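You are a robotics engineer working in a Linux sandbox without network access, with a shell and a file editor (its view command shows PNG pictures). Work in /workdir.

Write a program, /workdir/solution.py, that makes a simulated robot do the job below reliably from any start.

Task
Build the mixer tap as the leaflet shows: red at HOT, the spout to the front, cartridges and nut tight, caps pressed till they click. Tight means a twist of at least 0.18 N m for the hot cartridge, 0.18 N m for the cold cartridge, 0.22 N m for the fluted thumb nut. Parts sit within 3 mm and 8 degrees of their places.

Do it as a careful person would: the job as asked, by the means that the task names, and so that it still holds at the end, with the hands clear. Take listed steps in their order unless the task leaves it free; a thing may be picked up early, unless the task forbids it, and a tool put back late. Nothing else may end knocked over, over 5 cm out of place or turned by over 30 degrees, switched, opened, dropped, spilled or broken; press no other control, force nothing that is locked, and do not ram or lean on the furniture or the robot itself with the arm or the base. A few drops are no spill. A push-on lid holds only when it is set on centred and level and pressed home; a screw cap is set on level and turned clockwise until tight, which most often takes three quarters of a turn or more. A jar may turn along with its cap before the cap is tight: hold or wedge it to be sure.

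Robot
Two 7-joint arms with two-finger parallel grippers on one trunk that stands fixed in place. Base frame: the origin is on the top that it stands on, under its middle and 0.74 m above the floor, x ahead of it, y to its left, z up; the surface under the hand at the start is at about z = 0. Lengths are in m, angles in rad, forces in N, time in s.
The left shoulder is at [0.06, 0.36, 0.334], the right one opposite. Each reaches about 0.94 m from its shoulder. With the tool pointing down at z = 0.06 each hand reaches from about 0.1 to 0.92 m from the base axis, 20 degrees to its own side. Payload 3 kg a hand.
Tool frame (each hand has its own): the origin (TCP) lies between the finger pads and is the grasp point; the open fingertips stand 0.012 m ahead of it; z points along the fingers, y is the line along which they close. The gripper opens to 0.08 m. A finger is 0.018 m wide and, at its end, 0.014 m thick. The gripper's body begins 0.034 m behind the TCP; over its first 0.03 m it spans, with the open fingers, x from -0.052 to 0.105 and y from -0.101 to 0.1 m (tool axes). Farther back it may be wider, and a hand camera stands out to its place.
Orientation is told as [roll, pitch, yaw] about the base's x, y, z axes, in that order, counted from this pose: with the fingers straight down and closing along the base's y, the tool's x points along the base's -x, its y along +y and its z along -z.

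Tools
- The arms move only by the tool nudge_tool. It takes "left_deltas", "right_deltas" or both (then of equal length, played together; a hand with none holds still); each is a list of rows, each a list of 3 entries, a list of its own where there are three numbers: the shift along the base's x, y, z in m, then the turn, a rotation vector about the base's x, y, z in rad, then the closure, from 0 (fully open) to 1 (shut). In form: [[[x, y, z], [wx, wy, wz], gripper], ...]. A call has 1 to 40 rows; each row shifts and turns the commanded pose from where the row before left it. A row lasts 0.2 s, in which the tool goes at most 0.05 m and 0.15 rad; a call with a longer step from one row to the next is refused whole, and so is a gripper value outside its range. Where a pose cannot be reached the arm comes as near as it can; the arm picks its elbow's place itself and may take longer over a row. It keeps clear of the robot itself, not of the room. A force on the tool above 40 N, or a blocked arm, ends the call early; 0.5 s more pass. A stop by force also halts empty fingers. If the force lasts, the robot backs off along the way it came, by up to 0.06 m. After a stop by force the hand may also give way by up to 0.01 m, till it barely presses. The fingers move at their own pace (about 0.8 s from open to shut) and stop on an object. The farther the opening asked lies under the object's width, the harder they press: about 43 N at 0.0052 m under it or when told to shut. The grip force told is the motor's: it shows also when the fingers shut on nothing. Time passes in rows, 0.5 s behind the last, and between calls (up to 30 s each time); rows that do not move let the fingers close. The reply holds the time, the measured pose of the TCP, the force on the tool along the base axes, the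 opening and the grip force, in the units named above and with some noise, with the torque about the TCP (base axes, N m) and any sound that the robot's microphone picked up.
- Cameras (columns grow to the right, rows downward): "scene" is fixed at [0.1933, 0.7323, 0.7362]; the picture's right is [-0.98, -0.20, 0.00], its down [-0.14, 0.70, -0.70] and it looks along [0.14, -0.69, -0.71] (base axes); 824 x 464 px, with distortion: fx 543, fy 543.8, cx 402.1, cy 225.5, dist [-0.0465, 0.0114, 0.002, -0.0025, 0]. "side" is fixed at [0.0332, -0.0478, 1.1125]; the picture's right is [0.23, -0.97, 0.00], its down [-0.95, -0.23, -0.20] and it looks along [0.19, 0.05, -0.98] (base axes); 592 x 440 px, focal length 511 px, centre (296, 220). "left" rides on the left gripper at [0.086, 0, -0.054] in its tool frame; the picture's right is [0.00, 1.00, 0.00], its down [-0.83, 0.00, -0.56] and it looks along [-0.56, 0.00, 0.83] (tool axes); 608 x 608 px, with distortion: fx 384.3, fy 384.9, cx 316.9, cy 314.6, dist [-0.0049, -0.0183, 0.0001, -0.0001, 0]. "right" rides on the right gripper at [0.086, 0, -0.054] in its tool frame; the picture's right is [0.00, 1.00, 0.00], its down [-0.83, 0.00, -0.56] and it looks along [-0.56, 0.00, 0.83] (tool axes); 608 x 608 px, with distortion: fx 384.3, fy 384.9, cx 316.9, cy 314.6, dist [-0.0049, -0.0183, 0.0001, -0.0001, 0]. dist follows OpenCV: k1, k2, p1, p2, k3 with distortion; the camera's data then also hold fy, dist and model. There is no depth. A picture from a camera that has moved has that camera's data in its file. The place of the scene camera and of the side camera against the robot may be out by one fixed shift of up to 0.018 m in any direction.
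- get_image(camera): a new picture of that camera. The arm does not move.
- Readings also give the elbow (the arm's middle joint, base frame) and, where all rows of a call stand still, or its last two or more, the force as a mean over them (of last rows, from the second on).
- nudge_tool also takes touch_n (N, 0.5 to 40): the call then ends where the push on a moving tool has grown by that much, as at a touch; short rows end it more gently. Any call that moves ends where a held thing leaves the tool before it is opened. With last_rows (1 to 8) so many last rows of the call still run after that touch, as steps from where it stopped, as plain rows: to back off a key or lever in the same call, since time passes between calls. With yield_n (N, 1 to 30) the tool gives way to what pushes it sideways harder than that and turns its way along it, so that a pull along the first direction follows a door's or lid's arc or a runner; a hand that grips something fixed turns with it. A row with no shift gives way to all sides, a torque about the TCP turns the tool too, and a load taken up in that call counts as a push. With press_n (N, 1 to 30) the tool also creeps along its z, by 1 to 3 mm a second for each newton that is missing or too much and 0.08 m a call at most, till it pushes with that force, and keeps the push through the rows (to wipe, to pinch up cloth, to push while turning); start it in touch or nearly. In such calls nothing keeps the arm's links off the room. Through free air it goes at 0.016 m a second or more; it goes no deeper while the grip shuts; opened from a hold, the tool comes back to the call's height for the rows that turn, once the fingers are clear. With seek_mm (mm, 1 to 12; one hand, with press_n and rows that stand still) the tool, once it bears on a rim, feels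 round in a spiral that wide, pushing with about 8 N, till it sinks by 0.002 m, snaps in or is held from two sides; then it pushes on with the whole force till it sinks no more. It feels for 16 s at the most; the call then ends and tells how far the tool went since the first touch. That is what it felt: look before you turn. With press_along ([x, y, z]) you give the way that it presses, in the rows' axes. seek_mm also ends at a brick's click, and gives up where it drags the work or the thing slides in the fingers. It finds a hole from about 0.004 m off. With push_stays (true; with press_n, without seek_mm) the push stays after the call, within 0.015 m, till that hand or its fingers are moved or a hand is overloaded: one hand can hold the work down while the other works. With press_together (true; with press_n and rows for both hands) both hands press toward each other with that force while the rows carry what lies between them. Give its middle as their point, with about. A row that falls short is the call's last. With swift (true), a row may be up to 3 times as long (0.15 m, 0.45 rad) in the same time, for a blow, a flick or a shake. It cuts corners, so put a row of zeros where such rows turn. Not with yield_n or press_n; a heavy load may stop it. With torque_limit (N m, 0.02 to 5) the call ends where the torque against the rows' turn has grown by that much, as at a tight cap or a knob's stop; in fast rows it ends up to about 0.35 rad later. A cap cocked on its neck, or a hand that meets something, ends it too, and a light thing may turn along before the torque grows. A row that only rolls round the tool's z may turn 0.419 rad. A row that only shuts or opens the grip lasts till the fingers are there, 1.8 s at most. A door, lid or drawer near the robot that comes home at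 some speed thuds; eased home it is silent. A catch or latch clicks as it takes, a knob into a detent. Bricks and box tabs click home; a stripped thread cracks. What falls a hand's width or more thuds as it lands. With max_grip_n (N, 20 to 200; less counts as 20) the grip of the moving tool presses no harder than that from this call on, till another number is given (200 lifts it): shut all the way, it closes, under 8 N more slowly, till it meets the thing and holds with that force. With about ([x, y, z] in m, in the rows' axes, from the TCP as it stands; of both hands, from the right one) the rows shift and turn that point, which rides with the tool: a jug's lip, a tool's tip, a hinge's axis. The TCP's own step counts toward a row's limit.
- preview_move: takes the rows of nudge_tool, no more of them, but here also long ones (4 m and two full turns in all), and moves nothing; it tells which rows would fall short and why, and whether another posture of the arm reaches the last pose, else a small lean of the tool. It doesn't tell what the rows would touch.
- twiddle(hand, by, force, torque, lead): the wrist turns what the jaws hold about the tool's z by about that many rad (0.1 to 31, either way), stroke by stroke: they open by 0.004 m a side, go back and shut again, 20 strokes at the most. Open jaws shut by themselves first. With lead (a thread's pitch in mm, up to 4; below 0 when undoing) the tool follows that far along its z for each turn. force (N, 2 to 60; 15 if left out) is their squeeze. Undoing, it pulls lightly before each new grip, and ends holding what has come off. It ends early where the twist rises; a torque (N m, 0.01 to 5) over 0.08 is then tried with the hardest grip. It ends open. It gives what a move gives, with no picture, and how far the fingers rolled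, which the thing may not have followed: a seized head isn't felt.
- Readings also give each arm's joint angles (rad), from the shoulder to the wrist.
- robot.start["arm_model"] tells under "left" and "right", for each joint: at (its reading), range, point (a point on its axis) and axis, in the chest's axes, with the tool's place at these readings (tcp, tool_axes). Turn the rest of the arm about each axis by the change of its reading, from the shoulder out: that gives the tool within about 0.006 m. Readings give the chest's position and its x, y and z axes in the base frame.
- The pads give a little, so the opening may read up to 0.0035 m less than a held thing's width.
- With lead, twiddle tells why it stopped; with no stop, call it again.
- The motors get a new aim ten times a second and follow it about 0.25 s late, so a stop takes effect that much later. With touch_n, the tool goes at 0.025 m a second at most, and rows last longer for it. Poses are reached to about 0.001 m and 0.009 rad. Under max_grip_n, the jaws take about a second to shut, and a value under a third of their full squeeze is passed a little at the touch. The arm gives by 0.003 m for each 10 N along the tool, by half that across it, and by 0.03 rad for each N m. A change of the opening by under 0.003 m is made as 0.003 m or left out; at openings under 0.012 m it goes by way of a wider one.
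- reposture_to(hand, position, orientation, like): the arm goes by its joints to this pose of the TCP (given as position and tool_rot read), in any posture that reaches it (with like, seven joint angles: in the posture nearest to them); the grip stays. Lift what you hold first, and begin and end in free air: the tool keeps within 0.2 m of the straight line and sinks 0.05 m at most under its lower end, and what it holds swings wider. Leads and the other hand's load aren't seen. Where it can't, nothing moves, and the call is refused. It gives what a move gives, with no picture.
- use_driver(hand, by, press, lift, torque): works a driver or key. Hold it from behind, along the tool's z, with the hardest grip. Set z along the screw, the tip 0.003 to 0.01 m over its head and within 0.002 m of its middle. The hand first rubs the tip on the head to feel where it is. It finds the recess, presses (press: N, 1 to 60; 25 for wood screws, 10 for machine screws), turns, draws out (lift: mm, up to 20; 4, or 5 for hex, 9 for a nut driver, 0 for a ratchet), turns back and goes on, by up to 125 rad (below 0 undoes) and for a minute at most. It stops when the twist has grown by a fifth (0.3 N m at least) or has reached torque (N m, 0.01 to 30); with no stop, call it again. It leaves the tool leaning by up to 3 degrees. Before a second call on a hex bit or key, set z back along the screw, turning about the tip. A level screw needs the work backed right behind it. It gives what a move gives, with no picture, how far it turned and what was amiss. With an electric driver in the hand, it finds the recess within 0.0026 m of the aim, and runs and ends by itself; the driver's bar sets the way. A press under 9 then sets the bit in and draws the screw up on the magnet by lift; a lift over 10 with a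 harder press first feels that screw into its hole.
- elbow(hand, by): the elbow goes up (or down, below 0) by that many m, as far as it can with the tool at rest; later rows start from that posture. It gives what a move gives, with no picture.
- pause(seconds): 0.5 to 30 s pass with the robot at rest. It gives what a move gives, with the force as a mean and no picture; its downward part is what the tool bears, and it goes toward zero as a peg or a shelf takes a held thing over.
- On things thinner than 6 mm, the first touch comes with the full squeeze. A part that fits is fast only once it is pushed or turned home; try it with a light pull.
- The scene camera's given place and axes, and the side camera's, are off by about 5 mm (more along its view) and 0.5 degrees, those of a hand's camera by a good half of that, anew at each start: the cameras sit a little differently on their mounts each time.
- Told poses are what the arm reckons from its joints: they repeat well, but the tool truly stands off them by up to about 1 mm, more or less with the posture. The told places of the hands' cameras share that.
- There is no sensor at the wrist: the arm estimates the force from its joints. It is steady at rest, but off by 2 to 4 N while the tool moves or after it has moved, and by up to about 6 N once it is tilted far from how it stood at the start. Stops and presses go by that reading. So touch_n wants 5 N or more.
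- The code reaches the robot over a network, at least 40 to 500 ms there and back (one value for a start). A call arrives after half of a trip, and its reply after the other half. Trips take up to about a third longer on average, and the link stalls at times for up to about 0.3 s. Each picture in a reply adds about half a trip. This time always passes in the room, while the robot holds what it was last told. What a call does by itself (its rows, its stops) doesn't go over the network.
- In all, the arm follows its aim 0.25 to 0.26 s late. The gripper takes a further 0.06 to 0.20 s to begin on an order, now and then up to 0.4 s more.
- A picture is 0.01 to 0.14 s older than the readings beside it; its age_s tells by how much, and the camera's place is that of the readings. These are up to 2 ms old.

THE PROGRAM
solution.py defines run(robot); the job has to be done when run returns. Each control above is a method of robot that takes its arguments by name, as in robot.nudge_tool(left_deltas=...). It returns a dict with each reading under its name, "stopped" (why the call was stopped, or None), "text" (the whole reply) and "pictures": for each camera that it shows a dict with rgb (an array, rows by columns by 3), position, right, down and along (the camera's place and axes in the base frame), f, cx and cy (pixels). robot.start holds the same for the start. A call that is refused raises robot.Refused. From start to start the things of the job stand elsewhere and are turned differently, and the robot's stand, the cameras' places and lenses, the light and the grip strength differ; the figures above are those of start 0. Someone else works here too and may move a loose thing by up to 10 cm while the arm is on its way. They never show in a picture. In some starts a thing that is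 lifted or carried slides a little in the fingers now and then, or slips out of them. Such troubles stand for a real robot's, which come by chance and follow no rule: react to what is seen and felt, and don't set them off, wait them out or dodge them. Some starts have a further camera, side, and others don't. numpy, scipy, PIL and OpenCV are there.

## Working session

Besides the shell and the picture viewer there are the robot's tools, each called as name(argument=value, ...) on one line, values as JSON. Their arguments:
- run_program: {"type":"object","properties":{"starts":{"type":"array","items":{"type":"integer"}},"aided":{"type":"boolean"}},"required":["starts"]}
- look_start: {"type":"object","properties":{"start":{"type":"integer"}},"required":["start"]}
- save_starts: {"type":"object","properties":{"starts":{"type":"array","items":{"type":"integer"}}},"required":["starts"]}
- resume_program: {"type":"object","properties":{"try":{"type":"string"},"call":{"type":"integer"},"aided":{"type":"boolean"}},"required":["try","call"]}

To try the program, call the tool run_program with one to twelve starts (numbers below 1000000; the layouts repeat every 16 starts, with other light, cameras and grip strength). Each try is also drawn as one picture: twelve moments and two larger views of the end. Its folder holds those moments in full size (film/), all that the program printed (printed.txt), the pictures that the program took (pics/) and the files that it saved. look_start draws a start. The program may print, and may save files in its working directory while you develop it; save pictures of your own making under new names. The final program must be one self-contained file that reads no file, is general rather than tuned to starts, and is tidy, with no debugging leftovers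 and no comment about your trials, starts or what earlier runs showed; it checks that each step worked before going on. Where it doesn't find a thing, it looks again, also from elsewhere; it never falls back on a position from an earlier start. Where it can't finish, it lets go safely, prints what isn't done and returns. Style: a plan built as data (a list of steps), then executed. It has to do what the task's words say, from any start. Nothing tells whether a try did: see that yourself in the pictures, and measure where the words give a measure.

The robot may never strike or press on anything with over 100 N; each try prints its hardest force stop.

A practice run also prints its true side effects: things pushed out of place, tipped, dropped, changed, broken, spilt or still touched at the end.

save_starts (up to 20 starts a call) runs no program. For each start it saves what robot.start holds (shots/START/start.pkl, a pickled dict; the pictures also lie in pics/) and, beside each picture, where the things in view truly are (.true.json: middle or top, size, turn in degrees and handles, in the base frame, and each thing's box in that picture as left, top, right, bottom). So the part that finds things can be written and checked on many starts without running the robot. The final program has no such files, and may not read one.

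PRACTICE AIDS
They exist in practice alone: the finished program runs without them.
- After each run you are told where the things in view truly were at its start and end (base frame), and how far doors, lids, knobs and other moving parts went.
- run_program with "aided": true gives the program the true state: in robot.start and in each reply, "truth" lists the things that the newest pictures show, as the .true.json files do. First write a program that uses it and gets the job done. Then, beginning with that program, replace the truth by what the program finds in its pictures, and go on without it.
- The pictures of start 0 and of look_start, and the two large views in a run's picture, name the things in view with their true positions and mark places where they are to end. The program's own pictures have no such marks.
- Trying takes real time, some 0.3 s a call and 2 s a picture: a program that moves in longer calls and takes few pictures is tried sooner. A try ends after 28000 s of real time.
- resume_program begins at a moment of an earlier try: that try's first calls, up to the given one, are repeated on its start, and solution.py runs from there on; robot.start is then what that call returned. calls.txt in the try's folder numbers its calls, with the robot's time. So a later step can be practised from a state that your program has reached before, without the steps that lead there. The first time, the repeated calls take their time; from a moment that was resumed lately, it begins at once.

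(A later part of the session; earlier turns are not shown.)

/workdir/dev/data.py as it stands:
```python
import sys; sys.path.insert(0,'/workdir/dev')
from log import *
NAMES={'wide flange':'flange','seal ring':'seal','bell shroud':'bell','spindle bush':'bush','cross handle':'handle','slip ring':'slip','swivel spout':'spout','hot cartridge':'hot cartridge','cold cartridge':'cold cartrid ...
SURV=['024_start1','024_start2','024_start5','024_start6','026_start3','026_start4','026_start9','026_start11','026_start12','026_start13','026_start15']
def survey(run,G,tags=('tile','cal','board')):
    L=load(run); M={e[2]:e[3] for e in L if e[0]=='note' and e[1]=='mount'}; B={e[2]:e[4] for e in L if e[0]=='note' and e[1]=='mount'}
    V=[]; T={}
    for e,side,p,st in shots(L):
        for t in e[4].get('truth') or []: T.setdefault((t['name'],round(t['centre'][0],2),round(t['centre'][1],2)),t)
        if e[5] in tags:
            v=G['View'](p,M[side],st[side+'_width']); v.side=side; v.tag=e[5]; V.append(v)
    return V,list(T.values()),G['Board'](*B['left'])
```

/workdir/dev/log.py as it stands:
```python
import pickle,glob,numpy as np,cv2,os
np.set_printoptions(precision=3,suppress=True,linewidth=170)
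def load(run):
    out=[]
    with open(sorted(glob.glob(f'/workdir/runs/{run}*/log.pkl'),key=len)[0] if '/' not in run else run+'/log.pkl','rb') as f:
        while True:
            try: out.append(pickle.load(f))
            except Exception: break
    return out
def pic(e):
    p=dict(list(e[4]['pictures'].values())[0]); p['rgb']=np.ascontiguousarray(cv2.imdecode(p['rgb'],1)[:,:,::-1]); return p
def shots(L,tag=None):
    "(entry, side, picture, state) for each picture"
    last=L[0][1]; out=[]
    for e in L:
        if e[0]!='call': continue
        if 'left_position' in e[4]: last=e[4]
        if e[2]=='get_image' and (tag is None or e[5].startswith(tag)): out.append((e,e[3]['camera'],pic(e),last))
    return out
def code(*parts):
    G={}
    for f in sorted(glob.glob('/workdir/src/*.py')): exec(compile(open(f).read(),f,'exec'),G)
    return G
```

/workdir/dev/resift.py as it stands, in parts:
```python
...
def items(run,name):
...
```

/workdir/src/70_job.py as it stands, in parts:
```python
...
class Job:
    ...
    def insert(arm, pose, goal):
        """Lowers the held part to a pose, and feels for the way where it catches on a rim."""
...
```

```bash
cd /workdir; python dev/notes.py 065_start124 | cut -c1-200; cat dev/show.py; cat runs/065_start124/calls.txt | tail -60
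```

```text
63 TROUBLE the spout had to be turned under the nut
119 gauge nut 0.00019999999999999185
import sys; sys.path.insert(0,'/workdir/dev')
from data import *
def brief(run,a=0,b=10**9,calls=True):
    L=load(run); n=0
    for e in L[1:]:
        if e[0] in('call','refused'): n=e[1]
        if not a<=n<=b: continue
        if e[0]=='note': print('   NOTE',*[np.round(x,4) if isinstance(x,(float,np.ndarray)) else x for x in e[1:]])
        elif e[0]=='refused': print(n,'REFUSED',e[2],e[4][:150])
        elif calls:
            r=e[4]; kw=e[3]; side=kw.get('hand') or kw.get('camera') or ('left' if 'left_deltas' in kw else 'right')
            extra=[l[:110] for l in r['text'].split('\n') if l.startswith(('stopped','heard','the ','fingers','left hand','right hand'))]
            opts={k:v for k,v in kw.items() if k in('touch_n','press_n','seek_mm')}
            if 'left_position' in r: print(n,f"{r['time_s']:.0f}s",e[2][:5],side[0],e[5],opts or '',(np.array(r[side+'_position'])*1000).round(1).tolist(),r[side+'_tool_rot'],'F',r[side+'_force'],'w',r[side+'_width'],r[side+'_grip_force'],*extra)
            else: print(n,e[2],side[0],e[5],*extra)
if __name__=='__main__': brief(sys.argv[1],*map(int,sys.argv[2:]))
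730 2141.5 s nudge_tool
731 2143.2 s nudge_tool
732 2145.3 s reposture_to
733 2145.6 s preview_move
734 2146.7 s nudge_tool
735 2149.1 s nudge_tool
736 2186.1 s twiddle
737 2187.4 s nudge_tool
738 2188.4 s nudge_tool
739 2190.1 s nudge_tool
740 2195.2 s reposture_to
741 2195.5 s preview_move
742 2196.7 s nudge_tool
743 2199.0 s nudge_tool
744 2236.3 s twiddle
745 2237.7 s nudge_tool
746 2238.6 s nudge_tool
747 2240.3 s nudge_tool
748 2245.4 s reposture_to
749 2245.7 s preview_move
750 2246.9 s nudge_tool
751 2249.2 s nudge_tool
752 2284.9 s twiddle
753 2286.4 s nudge_tool
754 2287.3 s nudge_tool
755 2289.0 s nudge_tool
756 2294.1 s reposture_to
757 2294.4 s preview_move
758 2295.5 s nudge_tool
759 2298.0 s nudge_tool
760 2332.3 s twiddle
761 2333.7 s nudge_tool
762 2334.7 s nudge_tool
763 2336.4 s nudge_tool
764 2341.5 s reposture_to
765 2341.7 s preview_move
766 2342.8 s nudge_tool
767 2345.2 s nudge_tool
768 2380.9 s twiddle
769 2382.3 s nudge_tool
770 2383.2 s nudge_tool
771 2385.0 s nudge_tool
772 2390.1 s reposture_to
773 2390.4 s preview_move
774 2391.6 s nudge_tool
775 2393.9 s nudge_tool
776 2427.9 s twiddle
777 2429.3 s nudge_tool
778 2430.3 s nudge_tool
779 2432.0 s nudge_tool
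780 2437.5 s reposture_to
781 2437.8 s preview_move
782 2439.8 s nudge_tool
783 2442.9 s nudge_tool
784 2444.2 s nudge_tool
785 2445.2 s nudge_tool
786 2446.1 s nudge_tool
787 2449.8 s reposture_to
788 2450.0 s get_image
789 2453.5 s reposture_to
```

```bash
cd /workdir && python dev/show.py 065_start124 40 125 | cut -c1-420
```

```text
40 get_image r cal
   NOTE mount right [-0.     0.003  0.008 -0.001 -0.001  0.005] [array([0.369, 0.27 ]), np.float64(-0.000838739527949725)]
41 2113s repos r tile  [228.0, -71.8, 284.9] [0.003, 0.648, 1.042] F [-0.6, -0.1, -0.6] w 0.0 28.9
42 get_image r tile
43 2116s repos r tile  [511.3, -114.9, 289.0] [-0.002, 0.505, 0.496] F [-1.5, 0.8, -0.7] w 0.0 28.1
44 get_image r tile
   NOTE step tighten again
   NOTE step turn the spout to the front
45 2119s repos r spout  [312.7, 289.0, 186.2] [0.0, 0.45, 1.198] F [0.1, -0.4, -1.6] w 0.0 28.9
46 get_image r spout
   NOTE swivel -2.9754 0
47 2121s nudge r spout  [313.2, 288.8, 186.3] [0.002, 0.45, 1.198] F [0.0, -0.4, -1.8] w 0.0281 0.1
48 REFUSED reposture_to it found no way there; nothing moved
49 preview_move r spout
50 2125s nudge r spout  [313.5, 274.5, 203.3] [0.0, 0.221, 2.15] F [-0.9, 1.4, -1.9] w 0.0281 0.1
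51 2127s repos r spout  [314.0, 260.4, 160.4] [-0.004, 0.002, 3.087] F [-1.3, -0.1, -0.6] w 0.0281 0.0
52 preview_move r spout
53 2130s nudge r swivel  [276.7, 275.2, 117.8] [-0.002, 0.003, 3.086] F [-0.6, 1.1, -0.7] w 0.0281 0.1
54 preview_move r swivel
55 2132s nudge r swivel {'touch_n': 6} [276.7, 274.6, 87.1] [-0.002, 0.002, 3.086] F [-0.4, 0.9, -1.4] w 0.0281 0.2
56 2133s nudge r swivel  [276.7, 274.5, 87.2] [-0.002, 0.002, 3.086] F [-0.4, 0.9, -1.5] w 0.019 0.1
57 2134s nudge r swivel  [276.8, 273.8, 87.1] [-0.004, 0.002, 3.102] F [-0.7, 2.1, -1.7] w 0.019 0.3
58 2135s nudge r swivel  [276.9, 273.6, 87.2] [-0.005, 0.002, 3.109] F [0.0, 3.8, -2.3] w 0.0195 1.0
59 2136s nudge r swivel  [277.1, 273.4, 87.2] [-0.009, 0.002, 3.126] F [0.2, 6.7, -3.3] w 0.0198 3.1
60 2137s nudge r swivel  [276.9, 273.1, 87.5] [-0.007, 0.005, 3.14] F [1.9, 10.4, -3.8] w 0.02 4.4
61 2138s nudge r swivel  [276.6, 274.2, 87.6] [-0.012, 0.0, 3.131] F [2.8, 17.4, -1.8] w 0.0161 18.8
62 2140s nudge r swivel  [276.6, 274.2, 87.6] [-0.012, 0.0, 3.135] F [0.5, 1.0, -1.8] w 0.0278 0.1
63 2142s nudge r swivel  [277.3, 270.4, 159.8] [-0.005, 0.002, -3.142] F [-0.9, 1.4, -0.3] w 0.0278 0.1
   NOTE trouble turn the spout to the front the spout had to be turned under the nut
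   NOTE step tighten again
64 2143s nudge r swivel  [277.1, 270.5, 159.5] [-0.004, 0.002, -3.14] F [-0.9, 1.4, -0.2] w 0.046 0.1
65 2145s repos r swivel  [369.1, 270.0, 160.2] [-0.004, 0.0, -2.614] F [-0.9, 2.1, -1.5] w 0.046 0.0
66 preview_move r swivel
67 2147s nudge r tighten  [369.5, 269.9, 128.0] [-0.003, 0.002, -2.618] F [-0.3, 1.1, 0.0] w 0.046 0.0
68 2149s nudge r tighten {'touch_n': 6} [369.3, 270.1, 97.5] [-0.003, 0.002, -2.617] F [-0.7, 1.8, 0.2] w 0.046 0.0
69 2186s twidd r tighten  [370.1, 269.8, 97.2] [0.002, -0.003, 0.524] F [0.3, 0.6, -1.5] w 0.0515 0.0 fingers rolled: 9.425
   NOTE twiddle nut 9.425 0.082 None
70 2187s nudge r tighten  [370.0, 269.7, 152.5] [0.002, -0.003, 0.524] F [1.0, -0.6, -1.9] w 0.0515 0.1
71 2188s nudge r tighten  [368.7, 269.4, 159.9] [0.0, -0.003, 0.524] F [0.8, -0.4, -1.4] w 0.0515 0.1
72 2190s nudge r tighten  [368.9, 269.5, 159.8] [0.002, -0.003, 0.524] F [0.7, -0.4, -1.4] w 0.0463 0.0
73 2195s repos r tighten  [369.1, 269.9, 160.3] [0.002, 0.0, -2.62] F [0.0, 2.1, -0.1] w 0.0463 0.1
74 preview_move r tighten
75 2197s nudge r tighten  [369.0, 270.4, 127.6] [0.002, 0.0, -2.622] F [-0.6, 1.7, 0.6] w 0.0463 0.0
76 2199s nudge r tighten {'touch_n': 6} [368.9, 269.6, 97.0] [0.002, 0.0, -2.62] F [-1.0, 1.5, 0.3] w 0.0463 0.0
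77 2236s twidd r tighten  [371.6, 270.8, 97.7] [0.002, -0.002, 0.538] F [-1.3, 0.0, -1.1] w 0.0512 0.1 fingers rolled: 9.425
   NOTE twiddle nut 9.425 0.082 None
78 2238s nudge r tighten  [371.3, 270.7, 151.5] [0.002, -0.002, 0.538] F [-1.4, 0.8, -0.6] w 0.0512 0.1
79 2239s nudge r tighten  [368.8, 269.8, 159.8] [0.002, -0.002, 0.538] F [-1.6, 0.6, -0.5] w 0.0512 0.0
80 2240s nudge r tighten  [368.9, 269.8, 159.6] [0.002, -0.002, 0.538] F [-1.6, 0.5, -0.6] w 0.0463 0.1
81 2245s repos r tighten  [369.2, 269.9, 159.9] [0.002, 0.004, -2.62] F [0.5, -0.6, -1.4] w 0.0463 0.1
82 preview_move r tighten
83 2247s nudge r tighten  [368.7, 269.7, 128.2] [0.002, 0.004, -2.621] F [0.6, 1.0, -0.7] w 0.0463 0.0
84 2249s nudge r tighten {'touch_n': 6} [369.1, 269.6, 97.1] [0.002, 0.004, -2.621] F [0.7, 0.3, -1.3] w 0.0463 0.0
85 2285s twidd r tighten  [371.4, 270.6, 97.7] [0.0, -0.004, 0.53] F [-2.1, 0.3, -0.3] w 0.0512 0.1 fingers rolled: 9.425
   NOTE twiddle nut 9.425 0.082 None
86 2286s nudge r tighten  [371.6, 270.7, 152.2] [0.0, -0.004, 0.53] F [-0.4, -0.3, -1.4] w 0.0512 0.0
87 2287s nudge r tighten  [369.6, 269.3, 159.6] [0.0, -0.004, 0.53] F [-1.4, 1.6, -2.0] w 0.0512 0.1
88 2289s nudge r tighten  [369.7, 269.5, 159.7] [0.0, -0.004, 0.53] F [-1.3, 1.6, -1.8] w 0.0463 0.1
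89 2294s repos r tighten  [369.3, 269.8, 160.1] [0.002, 0.002, -2.62] F [-2.3, 2.3, -1.3] w 0.0463 0.0
90 preview_move r tighten
91 2296s nudge r tighten  [369.6, 269.9, 128.1] [0.002, 0.002, -2.621] F [-1.2, 0.4, -1.5] w 0.0463 0.1
92 2298s nudge r tighten {'touch_n': 6} [368.5, 270.1, 97.4] [0.002, 0.002, -2.621] F [-1.0, 0.6, -0.6] w 0.0463 0.1
93 2332s twidd r tighten  [370.3, 269.9, 97.8] [0.002, 0.003, 0.532] F [-0.2, 1.0, 0.2] w 0.0512 0.1 fingers rolled: 9.425
   NOTE twiddle nut 9.425 0.082 None
94 2334s nudge r tighten  [370.2, 269.9, 152.2] [0.002, 0.003, 0.531] F [-0.9, 1.1, -2.0] w 0.0512 0.0
95 2335s nudge r tighten  [368.9, 269.8, 159.3] [0.002, 0.004, 0.532] F [-0.7, 1.4, -1.5] w 0.0512 0.0
96 2336s nudge r tighten  [369.1, 269.9, 159.4] [0.002, 0.004, 0.532] F [-0.7, 1.4, -1.5] w 0.0463 0.1
97 2342s repos r tighten  [368.3, 270.1, 159.8] [0.002, 0.002, -2.622] F [-1.2, 0.5, -0.8] w 0.0463 0.1
98 preview_move r tighten
99 2343s nudge r tighten  [368.5, 269.9, 128.5] [0.002, 0.002, -2.622] F [-1.7, 1.6, -1.2] w 0.0463 0.1
100 2345s nudge r tighten {'touch_n': 6} [368.5, 269.5, 97.6] [0.003, 0.002, -2.622] F [-1.7, 2.3, -0.3] w 0.0463 0.0
101 2381s twidd r tighten  [370.1, 269.8, 97.8] [0.002, -0.003, 0.535] F [-0.7, 1.0, -0.9] w 0.0512 0.0 fingers rolled: 9.425
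   NOTE twiddle nut 9.425 0.082 None
102 2382s nudge r tighten  [370.2, 269.6, 151.9] [0.002, -0.003, 0.535] F [-0.2, 0.8, -1.6] w 0.0512 0.1
103 2383s nudge r tighten  [369.1, 269.8, 159.7] [0.002, -0.003, 0.535] F [0.4, 0.3, -1.8] w 0.0512 0.1
104 2385s nudge r tighten  [369.2, 269.9, 159.9] [0.002, -0.003, 0.535] F [0.4, 0.3, -1.8] w 0.0463 0.0
105 2390s repos r tighten  [368.9, 270.0, 159.9] [0.003, 0.002, -2.62] F [-0.3, 1.7, -1.5] w 0.0463 0.1
106 preview_move r tighten
107 2392s nudge r tighten  [369.4, 270.2, 128.5] [0.003, 0.002, -2.62] F [-0.1, 2.5, 0.1] w 0.0463 0.0
108 2394s nudge r tighten {'touch_n': 6} [368.7, 269.9, 97.6] [0.003, 0.002, -2.62] F [-0.6, 2.0, 0.2] w 0.0463 0.0
109 2428s twidd r tighten  [370.5, 269.8, 98.0] [0.0, -0.002, -0.381] F [-0.1, 0.8, -1.2] w 0.0512 0.0 fingers rolled: 7.156 stopped: the twist at the wrist rose to the torque asked for
   NOTE twiddle nut 7.156 0.082 the twist at the wrist rose to the torque asked for
110 2429s nudge r tighten  [369.8, 269.9, 153.0] [0.002, -0.002, -0.379] F [-1.6, 0.8, -0.1] w 0.0512 0.0
111 2430s nudge r tighten  [368.9, 269.4, 159.5] [0.0, -0.002, -0.381] F [-0.8, 1.3, -0.9] w 0.0512 0.1
112 2432s nudge r tighten  [368.9, 269.4, 160.4] [0.0, -0.002, -0.381] F [-0.6, 1.2, -0.8] w 0.0 31.5
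113 2438s repos r tighten  [369.0, 270.5, 160.3] [0.002, 0.0, 3.14] F [-0.5, 0.6, -1.3] w 0.0 31.3
114 preview_move r tighten
115 2440s nudge r tighten {'touch_n': 8} [368.9, 270.2, 128.0] [0.002, 0.0, 3.14] F [-0.3, 0.5, -0.1] w 0.0 30.9
116 2443s nudge r tighten {'touch_n': 9} [369.2, 270.4, 114.7] [0.002, 0.0, 3.14] F [0.2, 0.9, 0.1] w 0.0 31.2 stopped in row 10 (right hand): the force on the tool changed by as much as was asked; the commanded pose now 
117 2444s nudge r tighten  [369.8, 269.2, 154.6] [0.002, 0.0, 3.14] F [0.0, -0.1, -1.5] w 0.0 31.6
118 2445s nudge r tighten  [369.4, 269.7, 159.4] [0.002, 0.0, 3.14] F [-0.2, -0.1, -1.1] w 0.0 30.5
119 2446s nudge r tighten  [369.4, 269.8, 159.4] [0.002, 0.0, 3.14] F [-0.2, -0.1, -1.0] w 0.0 30.9
   NOTE gauge nut 0.0002
   NOTE step turn the spout to the front
120 2450s repos r spout  [312.5, 293.4, 186.6] [-0.002, 0.449, 1.204] F [-1.1, 1.2, -1.0] w 0.0 31.3
121 get_image r spout
   NOTE swivel -3.4377 0
122 2454s repos r spout  [439.5, -360.2, 653.8] [0.002, 0.002, 0.0] F [0.2, 1.5, -2.0] w 0.0 31.0
```

```bash
cd /workdir && cat src/50_arm.py; grep -n "nut" src/30_parts.py src/00_head.py; cat dev/spy.py
```

```text
# ---------------------------------------------------------------- the arms

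class Link:
    """The robot, with its latest readings and the sounds it has heard."""

    def __init__(self, robot):
        self.robot = robot
        self.readings = robot.start
        self.sounds = []

    def call(self, name, **arguments):
        try:
            reply = getattr(self.robot, name)(**arguments)
        except self.robot.Refused as refusal:
            raise Trouble(f'{name} was refused: {refusal}') from refusal
        if 'left_position' in reply:
            self.readings = reply
            self.sounds += [line for line in reply['text'].splitlines() if line.startswith('heard')]
        return reply


class Arm:
    """One arm: where it is told to be, what it holds, and its moves."""

    def __init__(self, link, room, side):
        start = link.robot.start
        self.link, self.room, self.side = link, room, side
        self.chain = Chain(start['arm_model'][side], np.array(start['chest position']), start['chest axes'])
        self.other = None
        self.mount = np.zeros(6)
        self.board = None
        self.hold = None
        self.way = None
        self.rests = {}
        self.opening = FULL_OPENING
        self.take_measured_pose()

    def read(self, name):
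        return np.array(self.link.readings[f'{self.side}_{name}'])

    def measured_axes(self):
        return Rotation.from_euler('xyz', self.read('tool_rot')).as_matrix() @ FINGERS_DOWN

    def take_measured_pose(self):
        _, lean, yaw = self.read('tool_rot')
        self.pose = Pose(self.read('position'), yaw, lean)
        self.axes = self.measured_axes()

    def foot_height(self):
        return self.hold.foot_at(self.read('position'), self.measured_axes())[2]

    def bearing_to(self, xy):
        return bearing(xy[:2] - self.chain.shoulder[:2])

    # -- what is clear

    def gap_to_robot(self, hand, links, other_joints):
        """The least distance from the fixed parts of the robot, its shoulders and its other arm."""
        trunk = trunk_posts(self.room.shoulders)
        tcp, axes, _, _ = self.other.chain.forward(other_joints)
        others = np.vstack([self.other.chain.links(other_joints),
                            tcp + np.array([[0, 0.05, -0.05], [0, -0.05, -0.05]]) @ axes.T])
        return np.min([
            gap_to_posts(hand, trunk),
            gap_to_posts(links[..., 6:, :], trunk[:2]) - LINK_RADIUS,
            norm(hand[..., None, :] - links[..., None, :5, :], axis=-1).min((-1, -2)) - LINK_RADIUS,
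            norm(hand[..., None, :] - others, axis=-1).min((-1, -2)) - LINK_RADIUS - 0.025,
            norm(links[..., None, :] - others, axis=-1).min((-1, -2)) - 2 * LINK_RADIUS - 0.025], 0)

    def gap_of_wrist(self, joints):
        """For each posture, how far the wrist keeps above the table and from the things on it."""
        wrist = self.chain.links(joints)[..., -6:-1, :]
        return np.minimum(gap_to_posts(wrist, self.room.posts()), wrist[..., 2].min(-1)) - LINK_RADIUS

    def gaps(self, joints, other_joints=None):
        """For each posture, how far the arm and its load keep from the room and from the robot."""
        tcp, axes, _, _ = self.chain.forward(joints)
        surface = np.vstack([hand_surface(0.06, 0.022)] + ([self.hold.surface] if self.hold else []))
        hand = surface @ axes.swapaxes(-1, -2) + tcp[..., None, :]
        links = self.chain.links(joints)
        room = np.min([self.room.gap(hand), hand[..., 2].min(-1), self.gap_of_wrist(joints),
                       self.room.gap_to_furniture(links[..., 3:, :]) - LINK_RADIUS], 0)
        if other_joints is None:
            other_joints = self.other.read('joint angles')
        return room, self.gap_to_robot(hand, links, other_joints)

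    def posture(self, pose):
        """The easiest posture with the elbow up that reaches a pose, and its strain; (None, inf) without one."""
        joints = self.chain.inverse(pose)
        if len(joints):
            links = self.chain.links(joints)
            free = (links[:, 7, 2] > 0.38) & (abs(joints[:, 2]) < 0.8) & (abs(joints[:, 4]) < 1.5)
            free &= self.room.gap_to_furniture(links[:, 3:]) > LINK_RADIUS + 0.01
            strain = np.where(free, self.chain.strain(joints), np.inf)
            if strain.min() < 6:
                return joints[strain.argmin()], strain.min()
        return None, np.inf

    # -- straight moves

    def row(self, shift=(0, 0, 0), spin=(0, 0, 0)):
        return [[float(v) for v in shift], [float(v) for v in spin], float(1 - self.opening / FULL_OPENING)]

    def rows(self, start, axes, goal, step):
        shift, spin = difference(start, axes, goal)
        count = int(max(1, np.ceil(norm(shift) / step), np.ceil(norm(spin) / 0.14)))
        return [self.row(shift / count, spin / count)] * count

    def nudge(self, rows, **options):
        return self.move('nudge_tool', **{f'{self.side}_deltas': rows}, **options)

    def move(self, name, **arguments):
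        """Makes one call that moves this arm, and notes where a stop has left it."""
        reply = self.link.call(name, **arguments)
        if 'now the measured one' in reply['text']:
            self.take_measured_pose()
        if self.hold and (self.read('grip_force') < 8 or self.read('width') < self.hold.narrowest()):
            self.take_measured_pose()
            name, self.hold, self.room.fell_near = self.hold.kind.name, None, self.pose.at
            raise Dropped(f'the {name} slipped out of the {self.side} hand')
        return reply

    def can_glide(self, *poses):
        starts = [(self.pose.at, self.axes)] + [(pose.at, pose.axes) for pose in poses]
        rows = [self.row(*difference(*start, goal)) for start, goal in zip(starts, poses)]
        return 'fall short' not in self.link.call('preview_move', **{f'{self.side}_deltas': rows})['text']

    def glide(self, goal, step=0.04, **options):
        """Goes to a pose in a straight line. False where a touch or a limit ended the move early."""
        start = self.pose
        way = goal.at - start.at
        rows = self.rows(start.at, self.axes, goal, max(step, norm(way) / 39))
        reply = self.nudge(rows, **options)
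        if "on the row's line" in reply['text']:
            share = (self.read('position') - start.at) @ way / (way @ way)
            self.pose = Pose(start.at + share * way, start.yaw + share * wrap(goal.yaw - start.yaw),
                             start.lean + share * (goal.lean - start.lean))
        elif reply['stopped'] or 'out of reach' in reply['text'] or norm(self.read('position') - goal.at) > 0.015:
            self.take_measured_pose()
            return False
        else:
            self.pose = goal
        self.axes = self.pose.axes
        return self.pose is goal

    def feel(self, goal, force=6, step=3 * MM):
        """Goes gently to a pose until it meets that force. True where it got there."""
        return self.glide(goal, step, touch_n=force)

    def push(self, force):
        """Presses down on what the fingertips touch: steadily, or briefly where the force is too great for that."""
        if force <= STEADY_PUSH:
            self.nudge([self.row()] * 9, press_n=force)
        else:
            self.ease_off()
            self.feel(self.pose.moved(-0.019 * UP), force, 0.5 * MM)

    def ease_off(self):
        self.nudge([self.row()] * 5, press_n=2)
        self.take_measured_pose()
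        self.glide(self.pose.moved(3 * MM * UP))

    def set_opening(self, opening, grip=200):
        if opening != self.opening:
            self.opening = opening
            self.nudge([self.row()], max_grip_n=grip)

    def leave(self):
        """Goes up into free air, by the way that it came down if it is still on it."""
        way, self.way = self.way, None
        if way:
            self.glide(self.pose.level(max(self.pose.at[2], min(way.gate.at[2], way.pose.at[2] + LOOK_HEIGHT))), 0.02)
            self.glide(replace(way.gate, yaw=self.pose.yaw, lean=self.pose.lean))
        elif self.pose.at[2] < TRAVEL_HEIGHT - 2 * MM:
            self.glide(self.pose.level(TRAVEL_HEIGHT), 0.02)

    # -- carrying

    def low_ways(self, goal):
        """Chains of poses to over a goal, each only as high as the hand and its load need; the lowest first."""
        here, line, spin = self.pose, (goal.at - self.pose.at)[:2], wrap(goal.yaw - self.pose.yaw)
        surface = np.vstack([hand_surface(round(float(self.read('width')), 2), 0.013), self.hold.surface])
        ways = []
        for bow, spin in product((0, -0.06, 0.06, -0.13, 0.13), (spin, spin - 2 * np.pi * np.sign(spin))):
            shares = np.linspace(0, 1, int(np.clip(max((norm(line) + abs(bow)) / 0.015, abs(spin) / 0.12), 6, 36)))
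            aside = bow * heading(bearing(line) + np.pi / 2)
            xy = here.at[:2] + np.outer(shares, line) + np.outer(np.sin(np.pi * shares ** 1.5), aside)
            yaws, leans = here.yaw + shares * spin, here.lean + shares * (goal.lean - here.lean)
            points = surface @ attitude(yaws, leans).swapaxes(1, 2) + np.c_[xy, 0 * shares][:, None]
            needed = maximum_filter(CARRY_GAP - self.room.heights_over(points, CARRY_GAP), 3)
            needed[:2] = np.maximum(needed[:2], here.at[2] + CARRY_GAP)
            covered = np.r_[0, np.cumsum(norm(np.diff(xy, axis=0), axis=1))] + 0.05 * abs(spin) * shares
            z = np.max(needed - 2 * abs(covered - covered[:, None]), 1)
            z[0], z[-1] = max(z[0], here.at[2]), max(z[-1], goal.at[2])
            ways.append((z.mean() * covered[-1], [Pose(*entry) for entry in zip(np.c_[xy, z], yaws, leans)]))
        return [poses for _, poses in sorted(ways, key=lambda way: way[0])]

    def can_follow(self, poses):
        """Whether the arm can follow a chain of poses with ease, clear of the robot and the furniture."""
        postures, strains = zip(*(self.posture(poses[i]) for i in np.linspace(0, len(poses) - 1, 9).astype(int)))
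        if max(strains) > min(6, max(2, strains[0] + 0.7, strains[-1] + 0.7)):
            return False
        postures = np.array(postures)
        if abs(np.diff(postures, axis=0)).max() > 1.3:
            return False
        between = np.linspace(postures[:-1], postures[1:], 4, axis=1).reshape(-1, 7)
        hands = np.array([hand_surface(0.06, 0.022) @ pose.axes.T + pose.at for pose in poses])
        return all(gap.min() > min(0.015, gap[0] - MM, gap[-1] - MM)
                   for gap in (self.gaps(between)[1], self.room.gap_to_furniture(hands)))

    def carry(self, *goals):
        """Carries the load low to a pose, from which the arm reaches the further ones. False without a move."""
        for poses in islice(filter(self.can_follow, self.low_ways(goals[0])), 3):
            if self.can_glide(*poses, *goals):
                starts = [(self.pose.at, self.axes)] + [(pose.at, pose.axes) for pose in poses]
                rows = [row for start, pose in zip(starts, poses + [goals[0]]) for row in self.rows(*start, pose, 0.02)]
                self.way = None
                for first in range(0, len(rows), 40):
                    reply = self.nudge(rows[first:first + 40])
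                    if reply['stopped'] or 'out of reach' in reply['text']:
                        self.take_measured_pose()
                        if 'left the tool' in reply['text']:  # it only gave in the grip, and is still held
                            return self.carry(*goals)
                        raise Trouble(f'the {self.side} arm was stopped on its way')
                self.pose, self.axes = goals[0], goals[0].axes
                return True
        return False

    # -- moves through free air

    def routes(self, goal):
        """Lists of poses that end at the goal, the more direct ones first."""
        here = self.pose
        middle = Pose((here.at + goal.at) / 2, here.yaw + wrap(goal.yaw - here.yaw) / 2, (here.lean + goal.lean) / 2)
        yield [goal]
        for rise in (0.03, 0.1):
            yield [middle.moved(rise * UP), goal]
        outward = self.bearing_to(middle.at)
        ahead = Pose(point(self.chain.shoulder[:2] + 0.42 * heading(outward), 0.32), outward)
        high_here, high_goal = (pose.level(max(pose.at[2], 0.32)) for pose in (here, goal))
        yield from ([ahead, goal], [high_here, high_goal, goal], [high_here, ahead, goal], [ahead, high_goal, goal],
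                    [high_here, ahead, high_goal, goal], [self.rest_pose(), goal])

    def checked(self, route):
        """The postures along a route if it is clear all the way, else None."""
        postures = [self.read('joint angles')] + [self.posture(pose)[0] for pose in route]
        if any(joints is None for joints in postures):
            return None
        for start, end in zip(postures, postures[1:]):
            for gap, wanted in zip(self.gaps(np.linspace(start, end, 25)), (0.015, 0.025)):
                if gap.min() < min(wanted, gap[0] - MM, gap[-1] - MM):
                    return None
        return postures[1:]

    def travel(self, goal):
        """Goes through free air to a pose, by the first route that is clear and that the arm accepts."""
        for attempt in range(4):
            checked = ((route, self.checked(route)) for route in islice(self.routes(goal), attempt, None))
            legs = next((zip(route, postures) for route, postures in checked if postures), None)
            if legs and all(self.swing(*leg) for leg in legs):
                return
            higher = self.pose.moved(0.08 * UP)
            if not legs and not (higher.at[2] < 0.42 and self.can_glide(higher) and self.glide(higher)):
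                break
        raise OutOfReach(f'the {self.side} arm finds no clear way')

    def swing(self, pose, joints):
        """Goes to a pose by the joints, or in a straight line where the arm refuses that. False without a move."""
        try:
            reply = self.move('reposture_to', hand=self.side, position=pose.at.tolist(), like=joints.tolist(),
                              orientation=[0.0, float(pose.lean), float(wrap(pose.yaw))])
        except Dropped:
            raise
        except Trouble:
            near = abs(joints - self.read('joint angles')).max() < 1.2
            return near and self.can_glide(pose) and self.glide(pose)
        if reply['stopped']:
            raise Trouble(f'the {self.side} arm was stopped on its way')
        self.pose, self.axes = pose, pose.axes
        return True

    def rest_pose(self):
        """High up, and turned away from the other arm as far as there is room."""
        shoulder = self.chain.shoulder
        room = min(abs(side - shoulder[1]) for side in self.room.sides if side * shoulder[1] > 0)
        yaw = np.sign(shoulder[1]) * np.arcsin(np.clip((room - 0.2) / 0.38, 0, 0.7))
        return Pose(shoulder + point(0.38 * heading(yaw), 0.32), yaw)

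    def resting_joints(self):
        pose = self.rest_pose()
        if pose.yaw not in self.rests:
            self.rests[pose.yaw] = self.posture(pose)[0]
        return self.rests[pose.yaw]

    def rest(self):
        if norm(self.pose.at - self.rest_pose().at) > 0.02:
            self.travel(self.rest_pose())

    # -- looking

    def look(self):
        picture = self.link.call('get_image', camera=self.side)['pictures'][self.side]
        return View(picture, self.mount, float(self.read('width')), self, self.pose)

    def viewpoint(self, target, distance, turns, leans):
        """The easiest of these attitudes from which the camera can be aimed at a point, or None."""
        best, least = None, np.inf
        for rank, (yaw, lean) in enumerate(grid(self.bearing_to(target) + np.array(turns), leans)):
            if 0.15 * rank < least:
                pose = Pose(target - attitude(yaw, lean) @ (CAMERA_AT + distance * CAMERA_ALONG), yaw, lean)
                joints, strain = self.posture(pose)
                if strain + 0.15 * rank < least and min(self.gaps(joints)) > 0.025:
                    best, least = pose, strain + 0.15 * rank
        return best

    def look_at(self, target, distance, yaw=0.0, leans=STRAIGHT_DOWN):
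        """A list with one view of a point, or an empty one where the camera cannot be brought there."""
        self.other.rest()
        pose = self.viewpoint(target, distance, yaw + np.array([0, -0.3, 0.3, -0.7, 0.7]), leans)
        if pose is None:
            return []
        try:
            self.travel(pose)
        except Trouble:
            return []
        return [self.look()]


src/30_parts.py:107:    Kind('nut', count=1, radius=17, height=20.5, tint=pale, drum=(16.5, 0, 16), face=15,
import pickle as _pk, time as _time
def _plain(x):
    if hasattr(x, '__dataclass_fields__'):
        return x.name if isinstance(x, Kind) else {k: _plain(getattr(x, k)) for k in x.__dataclass_fields__}
    if isinstance(x, (list, tuple)): return [_plain(v) for v in x]
    return x.copy() if isinstance(x, np.ndarray) else x
def note(job, *a): job.link.robot.note(*_plain(a))
def tag(job, t): job.link.robot.tag = t
class Spy:
    def __init__(s, robot):
        s.r = robot; s.start = robot.start; s.Refused = robot.Refused; s.tag = ''; s.n = 0; s.last = robot.start
        s.f = open('log.pkl', 'wb'); s.t0 = _time.time()
        _pk.dump(('start', {k: v for k, v in robot.start.items() if k != 'pictures'}), s.f)
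    def note(s, *a): _pk.dump(('note', *a), s.f); s.f.flush()
    def close(s): s.f.flush(); print('real', round(_time.time() - s.t0), 'cpu', round(_time.process_time()))
    def __getattr__(s, name):
        def call(**kw):
            s.n += 1
            try: r = getattr(s.r, name)(**kw)
            except s.Refused as e:
                _pk.dump(('refused', s.n, name, kw, str(e)), s.f); raise
            d = dict(r)
            if d.get('pictures'):
                d['pictures'] = {c: {**p, 'rgb': cv2.imencode('.jpg', p['rgb'][:, :, ::-1], [cv2.IMWRITE_JPEG_QUALITY, 98, cv2.IMWRITE_JPEG_SAMPLING_FACTOR, cv2.IMWRITE_JPEG_SAMPLING_FACTOR_444])[1]} for c, p in d['pictures'].items()}
            if 'left_position' in r: s.last = r
            _pk.dump(('call', s.n, name, kw, d, s.tag, _time.time() - s.t0), s.f); s.f.flush()
            return r
        return call
```

```bash
cd /workdir && cat > tmp/q50.py <<'EOF'
import sys,glob,os; sys.path.insert(0,'/workdir/dev')
from data import *
for d in sorted(glob.glob('/workdir/runs/0[456]*')):
    if not os.path.exists(d+'/log.pkl'): continue
    run=os.path.basename(d)
    try: L=load(run)
    except Exception as e: print(run,'ERR'); continue
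    out={}
    last=None
    for e in L[1:]:
        if e[0]=='call' and e[2]=='twiddle': last=e
        if e[0]=='note' and e[1]=='twiddle':
            out.setdefault(e[2],[]).append((round(float(e[3]),1), last[3]['hand'][0], last[3]['force']))
    if out: print(run, {k[:4]:(len(v), round(sum(x[0] for x in v)/6.283,2), v[-1][1]) for k,v in out.items()})
EOF
OMP_NUM_THREADS=1 python tmp/q50.py
```

```text
040_start16 {'hot ': (2, 2.88, 'r'), 'cold': (2, 2.86, 'l'), 'nut': (5, 5.98, 'l')}
040_start18 {'hot ': (2, 2.9, 'l'), 'cold': (2, 2.86, 'l'), 'nut': (6, 8.75, 'l')}
040_start19 {'hot ': (3, 3.71, 'r'), 'cold': (3, 3.33, 'r'), 'nut': (9, 12.3, 'r')}
040_start20 {'hot ': (2, 2.88, 'r'), 'cold': (2, 2.9, 'l'), 'nut': (5, 6.92, 'l')}
040_start21 {'hot ': (2, 2.86, 'r'), 'cold': (2, 2.86, 'r'), 'nut': (5, 6.97, 'r')}
040_start22 {'hot ': (2, 2.86, 'l')}
040_start23 {'hot ': (3, 3.76, 'r'), 'cold': (3, 3.09, 'l'), 'nut': (5, 7.43, 'l')}
040_start24 {'hot ': (2, 2.88, 'r'), 'cold': (3, 3.06, 'r'), 'nut': (5, 6.22, 'r')}
040_start26 {'hot ': (2, 2.88, 'r'), 'cold': (2, 2.9, 'l'), 'nut': (6, 8.39, 'r')}
040_start27 {'hot ': (2, 2.9, 'r'), 'cold': (2, 2.9, 'l'), 'nut': (5, 6.94, 'l')}
040_start28 {'hot ': (2, 2.88, 'r'), 'cold': (2, 2.88, 'r')}
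040_start31 {'hot ': (2, 2.88, 'r'), 'cold': (2, 2.88, 'r'), 'nut': (8, 11.27, 'r')}
041_start13 {'hot ': (2, 2.86, 'l'), 'cold': (2, 2.9, 'l'), 'nut': (5, 7.05, 'l')}
041_start14 {'hot ': (2, 2.9, 'r'), 'cold': (2, 2.9, 'l'), 'nut': (5, 6.06, 'l')}
041_start22 {'hot ': (2, 2.86, 'l'), 'cold': (3, 3.02, 'l'), 'nut': (6, 7.59, 'l')}
041_start28 {'hot ': (2, 2.88, 'r'), 'cold': (2, 2.88, 'r'), 'nut': (5, 6.86, 'r')}
041_start3 {'hot ': (2, 2.88, 'r'), 'cold': (2, 2.88, 'r'), 'nut': (7, 9.92, 'r')}
041_start5 {'hot ': (2, 2.86, 'r'), 'cold': (2, 2.86, 'r'), 'nut': (5, 6.8, 'r')}
041_start9 {'hot ': (2, 2.88, 'r'), 'cold': (2, 2.9, 'l'), 'nut': (5, 6.03, 'r')}
047_start44 {'hot ': (2, 2.88, 'r'), 'cold': (2, 2.88, 'r'), 'nut': (6, 8.88, 'r')}
047_start45 {'hot ': (2, 2.86, 'l'), 'cold': (2, 2.9, 'l')}
047_start46 {'hot ': (2, 2.86, 'l'), 'cold': (2, 2.9, 'l')}
047_start47 {'hot ': (2, 2.88, 'r'), 'cold': (2, 2.9, 'l')}
047_start48 {'hot ': (2, 2.88, 'r'), 'cold': (2, 2.86, 'l'), 'nut': (5, 6.53, 'l')}
047_start49 {'hot ': (2, 2.88, 'r'), 'cold': (2, 2.88, 'r'), 'nut': (7, 10.04, 'r')}
047_start50 {'hot ': (2, 2.9, 'l'), 'cold': (2, 2.86, 'l'), 'nut': (5, 7.08, 'l')}
047_start51 {'hot ': (2, 2.88, 'r'), 'cold': (2, 2.88, 'r')}
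047_start52 {'hot ': (3, 3.06, 'l'), 'cold': (2, 2.9, 'l'), 'nut': (6, 8.5, 'l')}
047_start53 {'hot ': (3, 2.99, 'r'), 'cold': (2, 2.86, 'r')}
053_start54 {'hot ': (2, 2.86, 'l'), 'cold': (2, 2.9, 'l'), 'nut': (5, 6.8, 'l')}
053_start55 {'hot ': (2, 2.9, 'l'), 'cold': (2, 2.9, 'l'), 'nut': (4, 5.89, 'l')}
053_start56 {'hot ': (2, 2.88, 'r'), 'cold': (2, 2.88, 'r'), 'nut': (5, 6.75, 'r')}
053_start57 {'hot ': (2, 2.88, 'r'), 'cold': (2, 2.9, 'l'), 'nut': (4, 5.89, 'r')}
053_start58 {'hot ': (2, 2.88, 'r'), 'cold': (2, 2.86, 'l'), 'nut': (6, 8.63, 'r')}
053_start59 {'hot ': (2, 2.9, 'r'), 'cold': (2, 2.9, 'l'), 'nut': (5, 6.83, 'l')}
053_start60 {'hot ': (2, 2.86, 'r'), 'cold': (2, 2.88, 'r'), 'nut': (8, 11.33, 'r')}
053_start61 {'hot ': (2, 2.9, 'l'), 'cold': (2, 2.9, 'l')}
053_start62 {'hot ': (3, 3.85, 'r'), 'cold': (2, 2.9, 'l'), 'nut': (5, 7.32, 'l')}
053_start63 {'hot ': (2, 2.88, 'r'), 'cold': (3, 3.02, 'r'), 'nut': (4, 5.87, 'r')}
060_start112 {'hot ': (2, 2.88, 'r'), 'cold': (2, 2.86, 'l'), 'nut': (8, 11.41, 'l')}
060_start113 {'hot ': (2, 2.88, 'r'), 'cold': (2, 2.88, 'r'), 'nut': (5, 6.99, 'r')}
060_start114 {'hot ': (2, 2.9, 'l'), 'cold': (2, 2.86, 'l'), 'nut': (5, 7.11, 'l')}
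060_start115 {'hot ': (2, 2.88, 'r'), 'cold': (2, 2.88, 'r'), 'nut': (5, 7.21, 'r')}
060_start118 {'hot ': (2, 2.86, 'l'), 'cold': (2, 2.9, 'l'), 'nut': (8, 10.65, 'l')}
060_start122 {'hot ': (2, 2.88, 'r'), 'cold': (2, 2.9, 'l')}
062_start122 {'nut': (4, 5.95, 'l')}
063_start64 {'hot ': (2, 2.88, 'r'), 'cold': (2, 2.86, 'l'), 'nut': (7, 9.84, 'l')}
063_start65 {'hot ': (2, 2.88, 'r'), 'cold': (2, 2.88, 'r'), 'nut': (4, 5.86, 'r')}
063_start67 {'hot ': (2, 2.88, 'r'), 'cold': (2, 2.88, 'r'), 'nut': (5, 6.96, 'r')}
063_start68 {'hot ': (2, 2.88, 'r'), 'cold': (2, 2.86, 'l'), 'nut': (5, 6.86, 'l')}
063_start69 {'hot ': (2, 2.86, 'r'), 'cold': (3, 3.72, 'r'), 'nut': (8, 11.4, 'r')}
063_start71 {'hot ': (2, 2.88, 'r'), 'cold': (2, 2.86, 'l'), 'nut': (4, 5.87, 'l')}
063_start73 {'hot ': (2, 2.88, 'r'), 'cold': (2, 2.9, 'l')}
063_start75 {'hot ': (2, 2.9, 'r'), 'cold': (2, 2.9, 'l'), 'nut': (4, 5.89, 'l')}
065_start124 {'nut': (6, 8.63, 'r')}
```

```bash
cd /workdir && cat > tmp/q51.py <<'EOF'
import sys,glob,os; sys.path.insert(0,'/workdir/dev')
from data import *
rows=[]
for d in sorted(glob.glob('/workdir/runs/'+(sys.argv[1] if len(sys.argv)>1 else '0[456]')+'*')):
    if not os.path.exists(d+'/log.pkl'): continue
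    run=os.path.basename(d)
    L=load(run); turns=0; before=after=None
    for e in L[1:]:
        if e[0]=='note' and e[1]=='twiddle' and e[2]=='nut': turns+=float(e[3])/6.283
        if e[0]=='note' and e[1]=='swivel':
            v=float(e[2])+(float(e[3]) if len(e)>3 else 0)
            if turns==0: before=v
            elif after is None: after=v
    if before is not None and after is not None: rows.append((round(turns,1),round(before,1),round(after,1),round(after-before,1),run))
for r in sorted(rows): print(*r)
EOF
OMP_NUM_THREADS=1 python tmp/q51.py; python - <<'EOF'
import sys; sys.path.insert(0,'/workdir/dev')
from data import *
L=load('065_start124')
for e in L[1:]:
    if e[0]=='call' and e[1] in (69,109): print(e[3]); print(e[4]['text'])
EOF
```

```text
5.9 2.1 -1.4 -3.5 063_start65
5.9 2.1 -0.2 -2.4 063_start75
5.9 2.4 0.6 -1.7 053_start55
5.9 2.5 -0.0 -2.5 063_start71
5.9 3.0 -0.8 -3.8 053_start63
5.9 3.1 1.1 -2.1 053_start57
6.0 2.0 -1.3 -3.2 062_start122
6.0 3.9 0.8 -3.2 040_start16
6.0 4.6 3.7 -0.9 041_start9
6.1 4.9 2.7 -2.2 041_start14
6.2 3.3 0.9 -2.4 040_start24
6.5 2.8 0.2 -2.6 047_start48
6.8 2.0 -0.2 -2.2 053_start56
6.8 2.7 0.9 -1.9 053_start54
6.8 3.3 1.8 -1.5 041_start5
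6.9 1.5 0.4 -1.1 063_start68
6.9 3.7 1.1 -2.6 040_start20
6.9 4.9 2.3 -2.6 041_start28
6.9 5.2 3.1 -2.1 053_start59
7.0 1.5 -1.0 -2.5 060_start113
7.0 1.6 -0.5 -2.1 063_start67
7.0 4.0 1.9 -2.1 040_start27
7.0 4.4 1.9 -2.4 040_start21
7.1 1.5 -1.0 -2.5 060_start114
7.1 2.9 1.7 -1.2 047_start50
7.1 5.0 3.3 -1.7 041_start13
7.2 2.3 -0.1 -2.4 060_start115
7.3 3.2 1.7 -1.5 053_start62
7.4 4.9 1.0 -3.9 040_start23
7.6 4.1 1.3 -2.9 041_start22
8.4 3.2 -0.4 -3.6 040_start26
8.5 3.8 1.0 -2.8 047_start52
8.6 -3.0 -3.4 -0.5 065_start124
8.6 3.7 0.8 -2.9 053_start58
8.8 4.2 1.4 -2.9 040_start18
8.9 3.4 0.3 -3.0 047_start44
9.9 1.6 -0.2 -1.8 063_start64
9.9 5.4 3.4 -2.0 041_start3
10.1 3.9 0.8 -3.1 047_start49
10.7 1.5 -2.3 -3.8 060_start118
11.3 4.5 1.0 -3.5 040_start31
11.4 0.5 -2.8 -3.3 060_start112
11.4 1.4 -2.0 -3.4 063_start69
11.4 5.5 1.8 -3.7 053_start60
12.3 4.1 1.1 -3.1 040_start19
{'hand': 'right', 'by': 9.42477796076938, 'force': 20, 'torque': 0.38, 'lead': 1.25}
time_s: 2186.1
left_position: [0.3321, 0.626, 0.654]
left_tool_rot: [0.002, 0.002, 0.773]
left_force: [-0.5, -1.5, -0.2]
left_mean force: [-0.46, -1.43, -0.22]
left_ft_torque: [-0.02, -0.02, -0.06]
left_width: 0.0445
left_grip_force: 0.1
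left_joint angles: [-0.771, -0.389, -0.002, 1.627, -0.002, 1.904, 0.0]
left_elbow: [0.0291, 0.33, 0.658]
right_position: [0.3701, 0.2698, 0.0972]
right_tool_rot: [0.002, -0.003, 0.524]
right_force: [0.3, 0.6, -1.5]
right_mean force: [0.17, 0.63, -1.42]
right_ft_torque: [-0.09, 0.03, 0.04]
right_width: 0.0515
right_grip_force: 0.0
right_joint angles: [1.194, 0.761, -0.096, 1.567, 0.091, 0.815, 0.539]
right_elbow: [0.1691, -0.1049, 0.506]
chest position: [-0.0001, -0.0001, 0.334]
chest axes: [[1.0, 0.0, 0.0], [0.0, 1.0, 0.0], [0.0, 0.0, 1.0]]
stops so far: 1, the hardest at 40 N
fingers rolled: 9.425
strokes: 4
{'hand': 'right', 'by': 9.42477796076938, 'force': 20, 'torque': 0.38, 'lead': 1.25}
time_s: 2427.9
left_position: [0.3321, 0.626, 0.654]
left_tool_rot: [0.002, 0.002, 0.773]
left_force: [-1.2, -0.8, -0.1]
left_mean force: [-1.28, -0.72, -0.02]
left_ft_torque: [0.01, -0.27, -0.3]
left_width: 0.0445
left_grip_force: 0.1
left_joint angles: [-0.768, -0.389, -0.003, 1.627, -0.003, 1.904, 0.0]
left_elbow: [0.0291, 0.33, 0.658]
right_position: [0.3705, 0.2698, 0.098]
right_tool_rot: [0.0, -0.002, -0.381]
right_force: [-0.1, 0.8, -1.2]
right_mean force: [-0.07, 0.75, -1.17]
right_ft_torque: [0.0, -0.17, 0.16]
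right_width: 0.0512
right_grip_force: 0.0
right_joint angles: [1.435, 0.805, -0.391, 1.553, 0.37, 0.857, 1.286]
right_elbow: [0.1291, -0.086, 0.498]
chest position: [-0.0001, -0.0001, 0.334]
chest axes: [[1.0, 0.0, 0.0], [0.0, 1.0, 0.0], [0.0, 0.0, 1.0]]
stops so far: 1, the hardest at 40 N
fingers rolled: 7.156
strokes: 4
stopped: the twist at the wrist rose to the torque asked for
```

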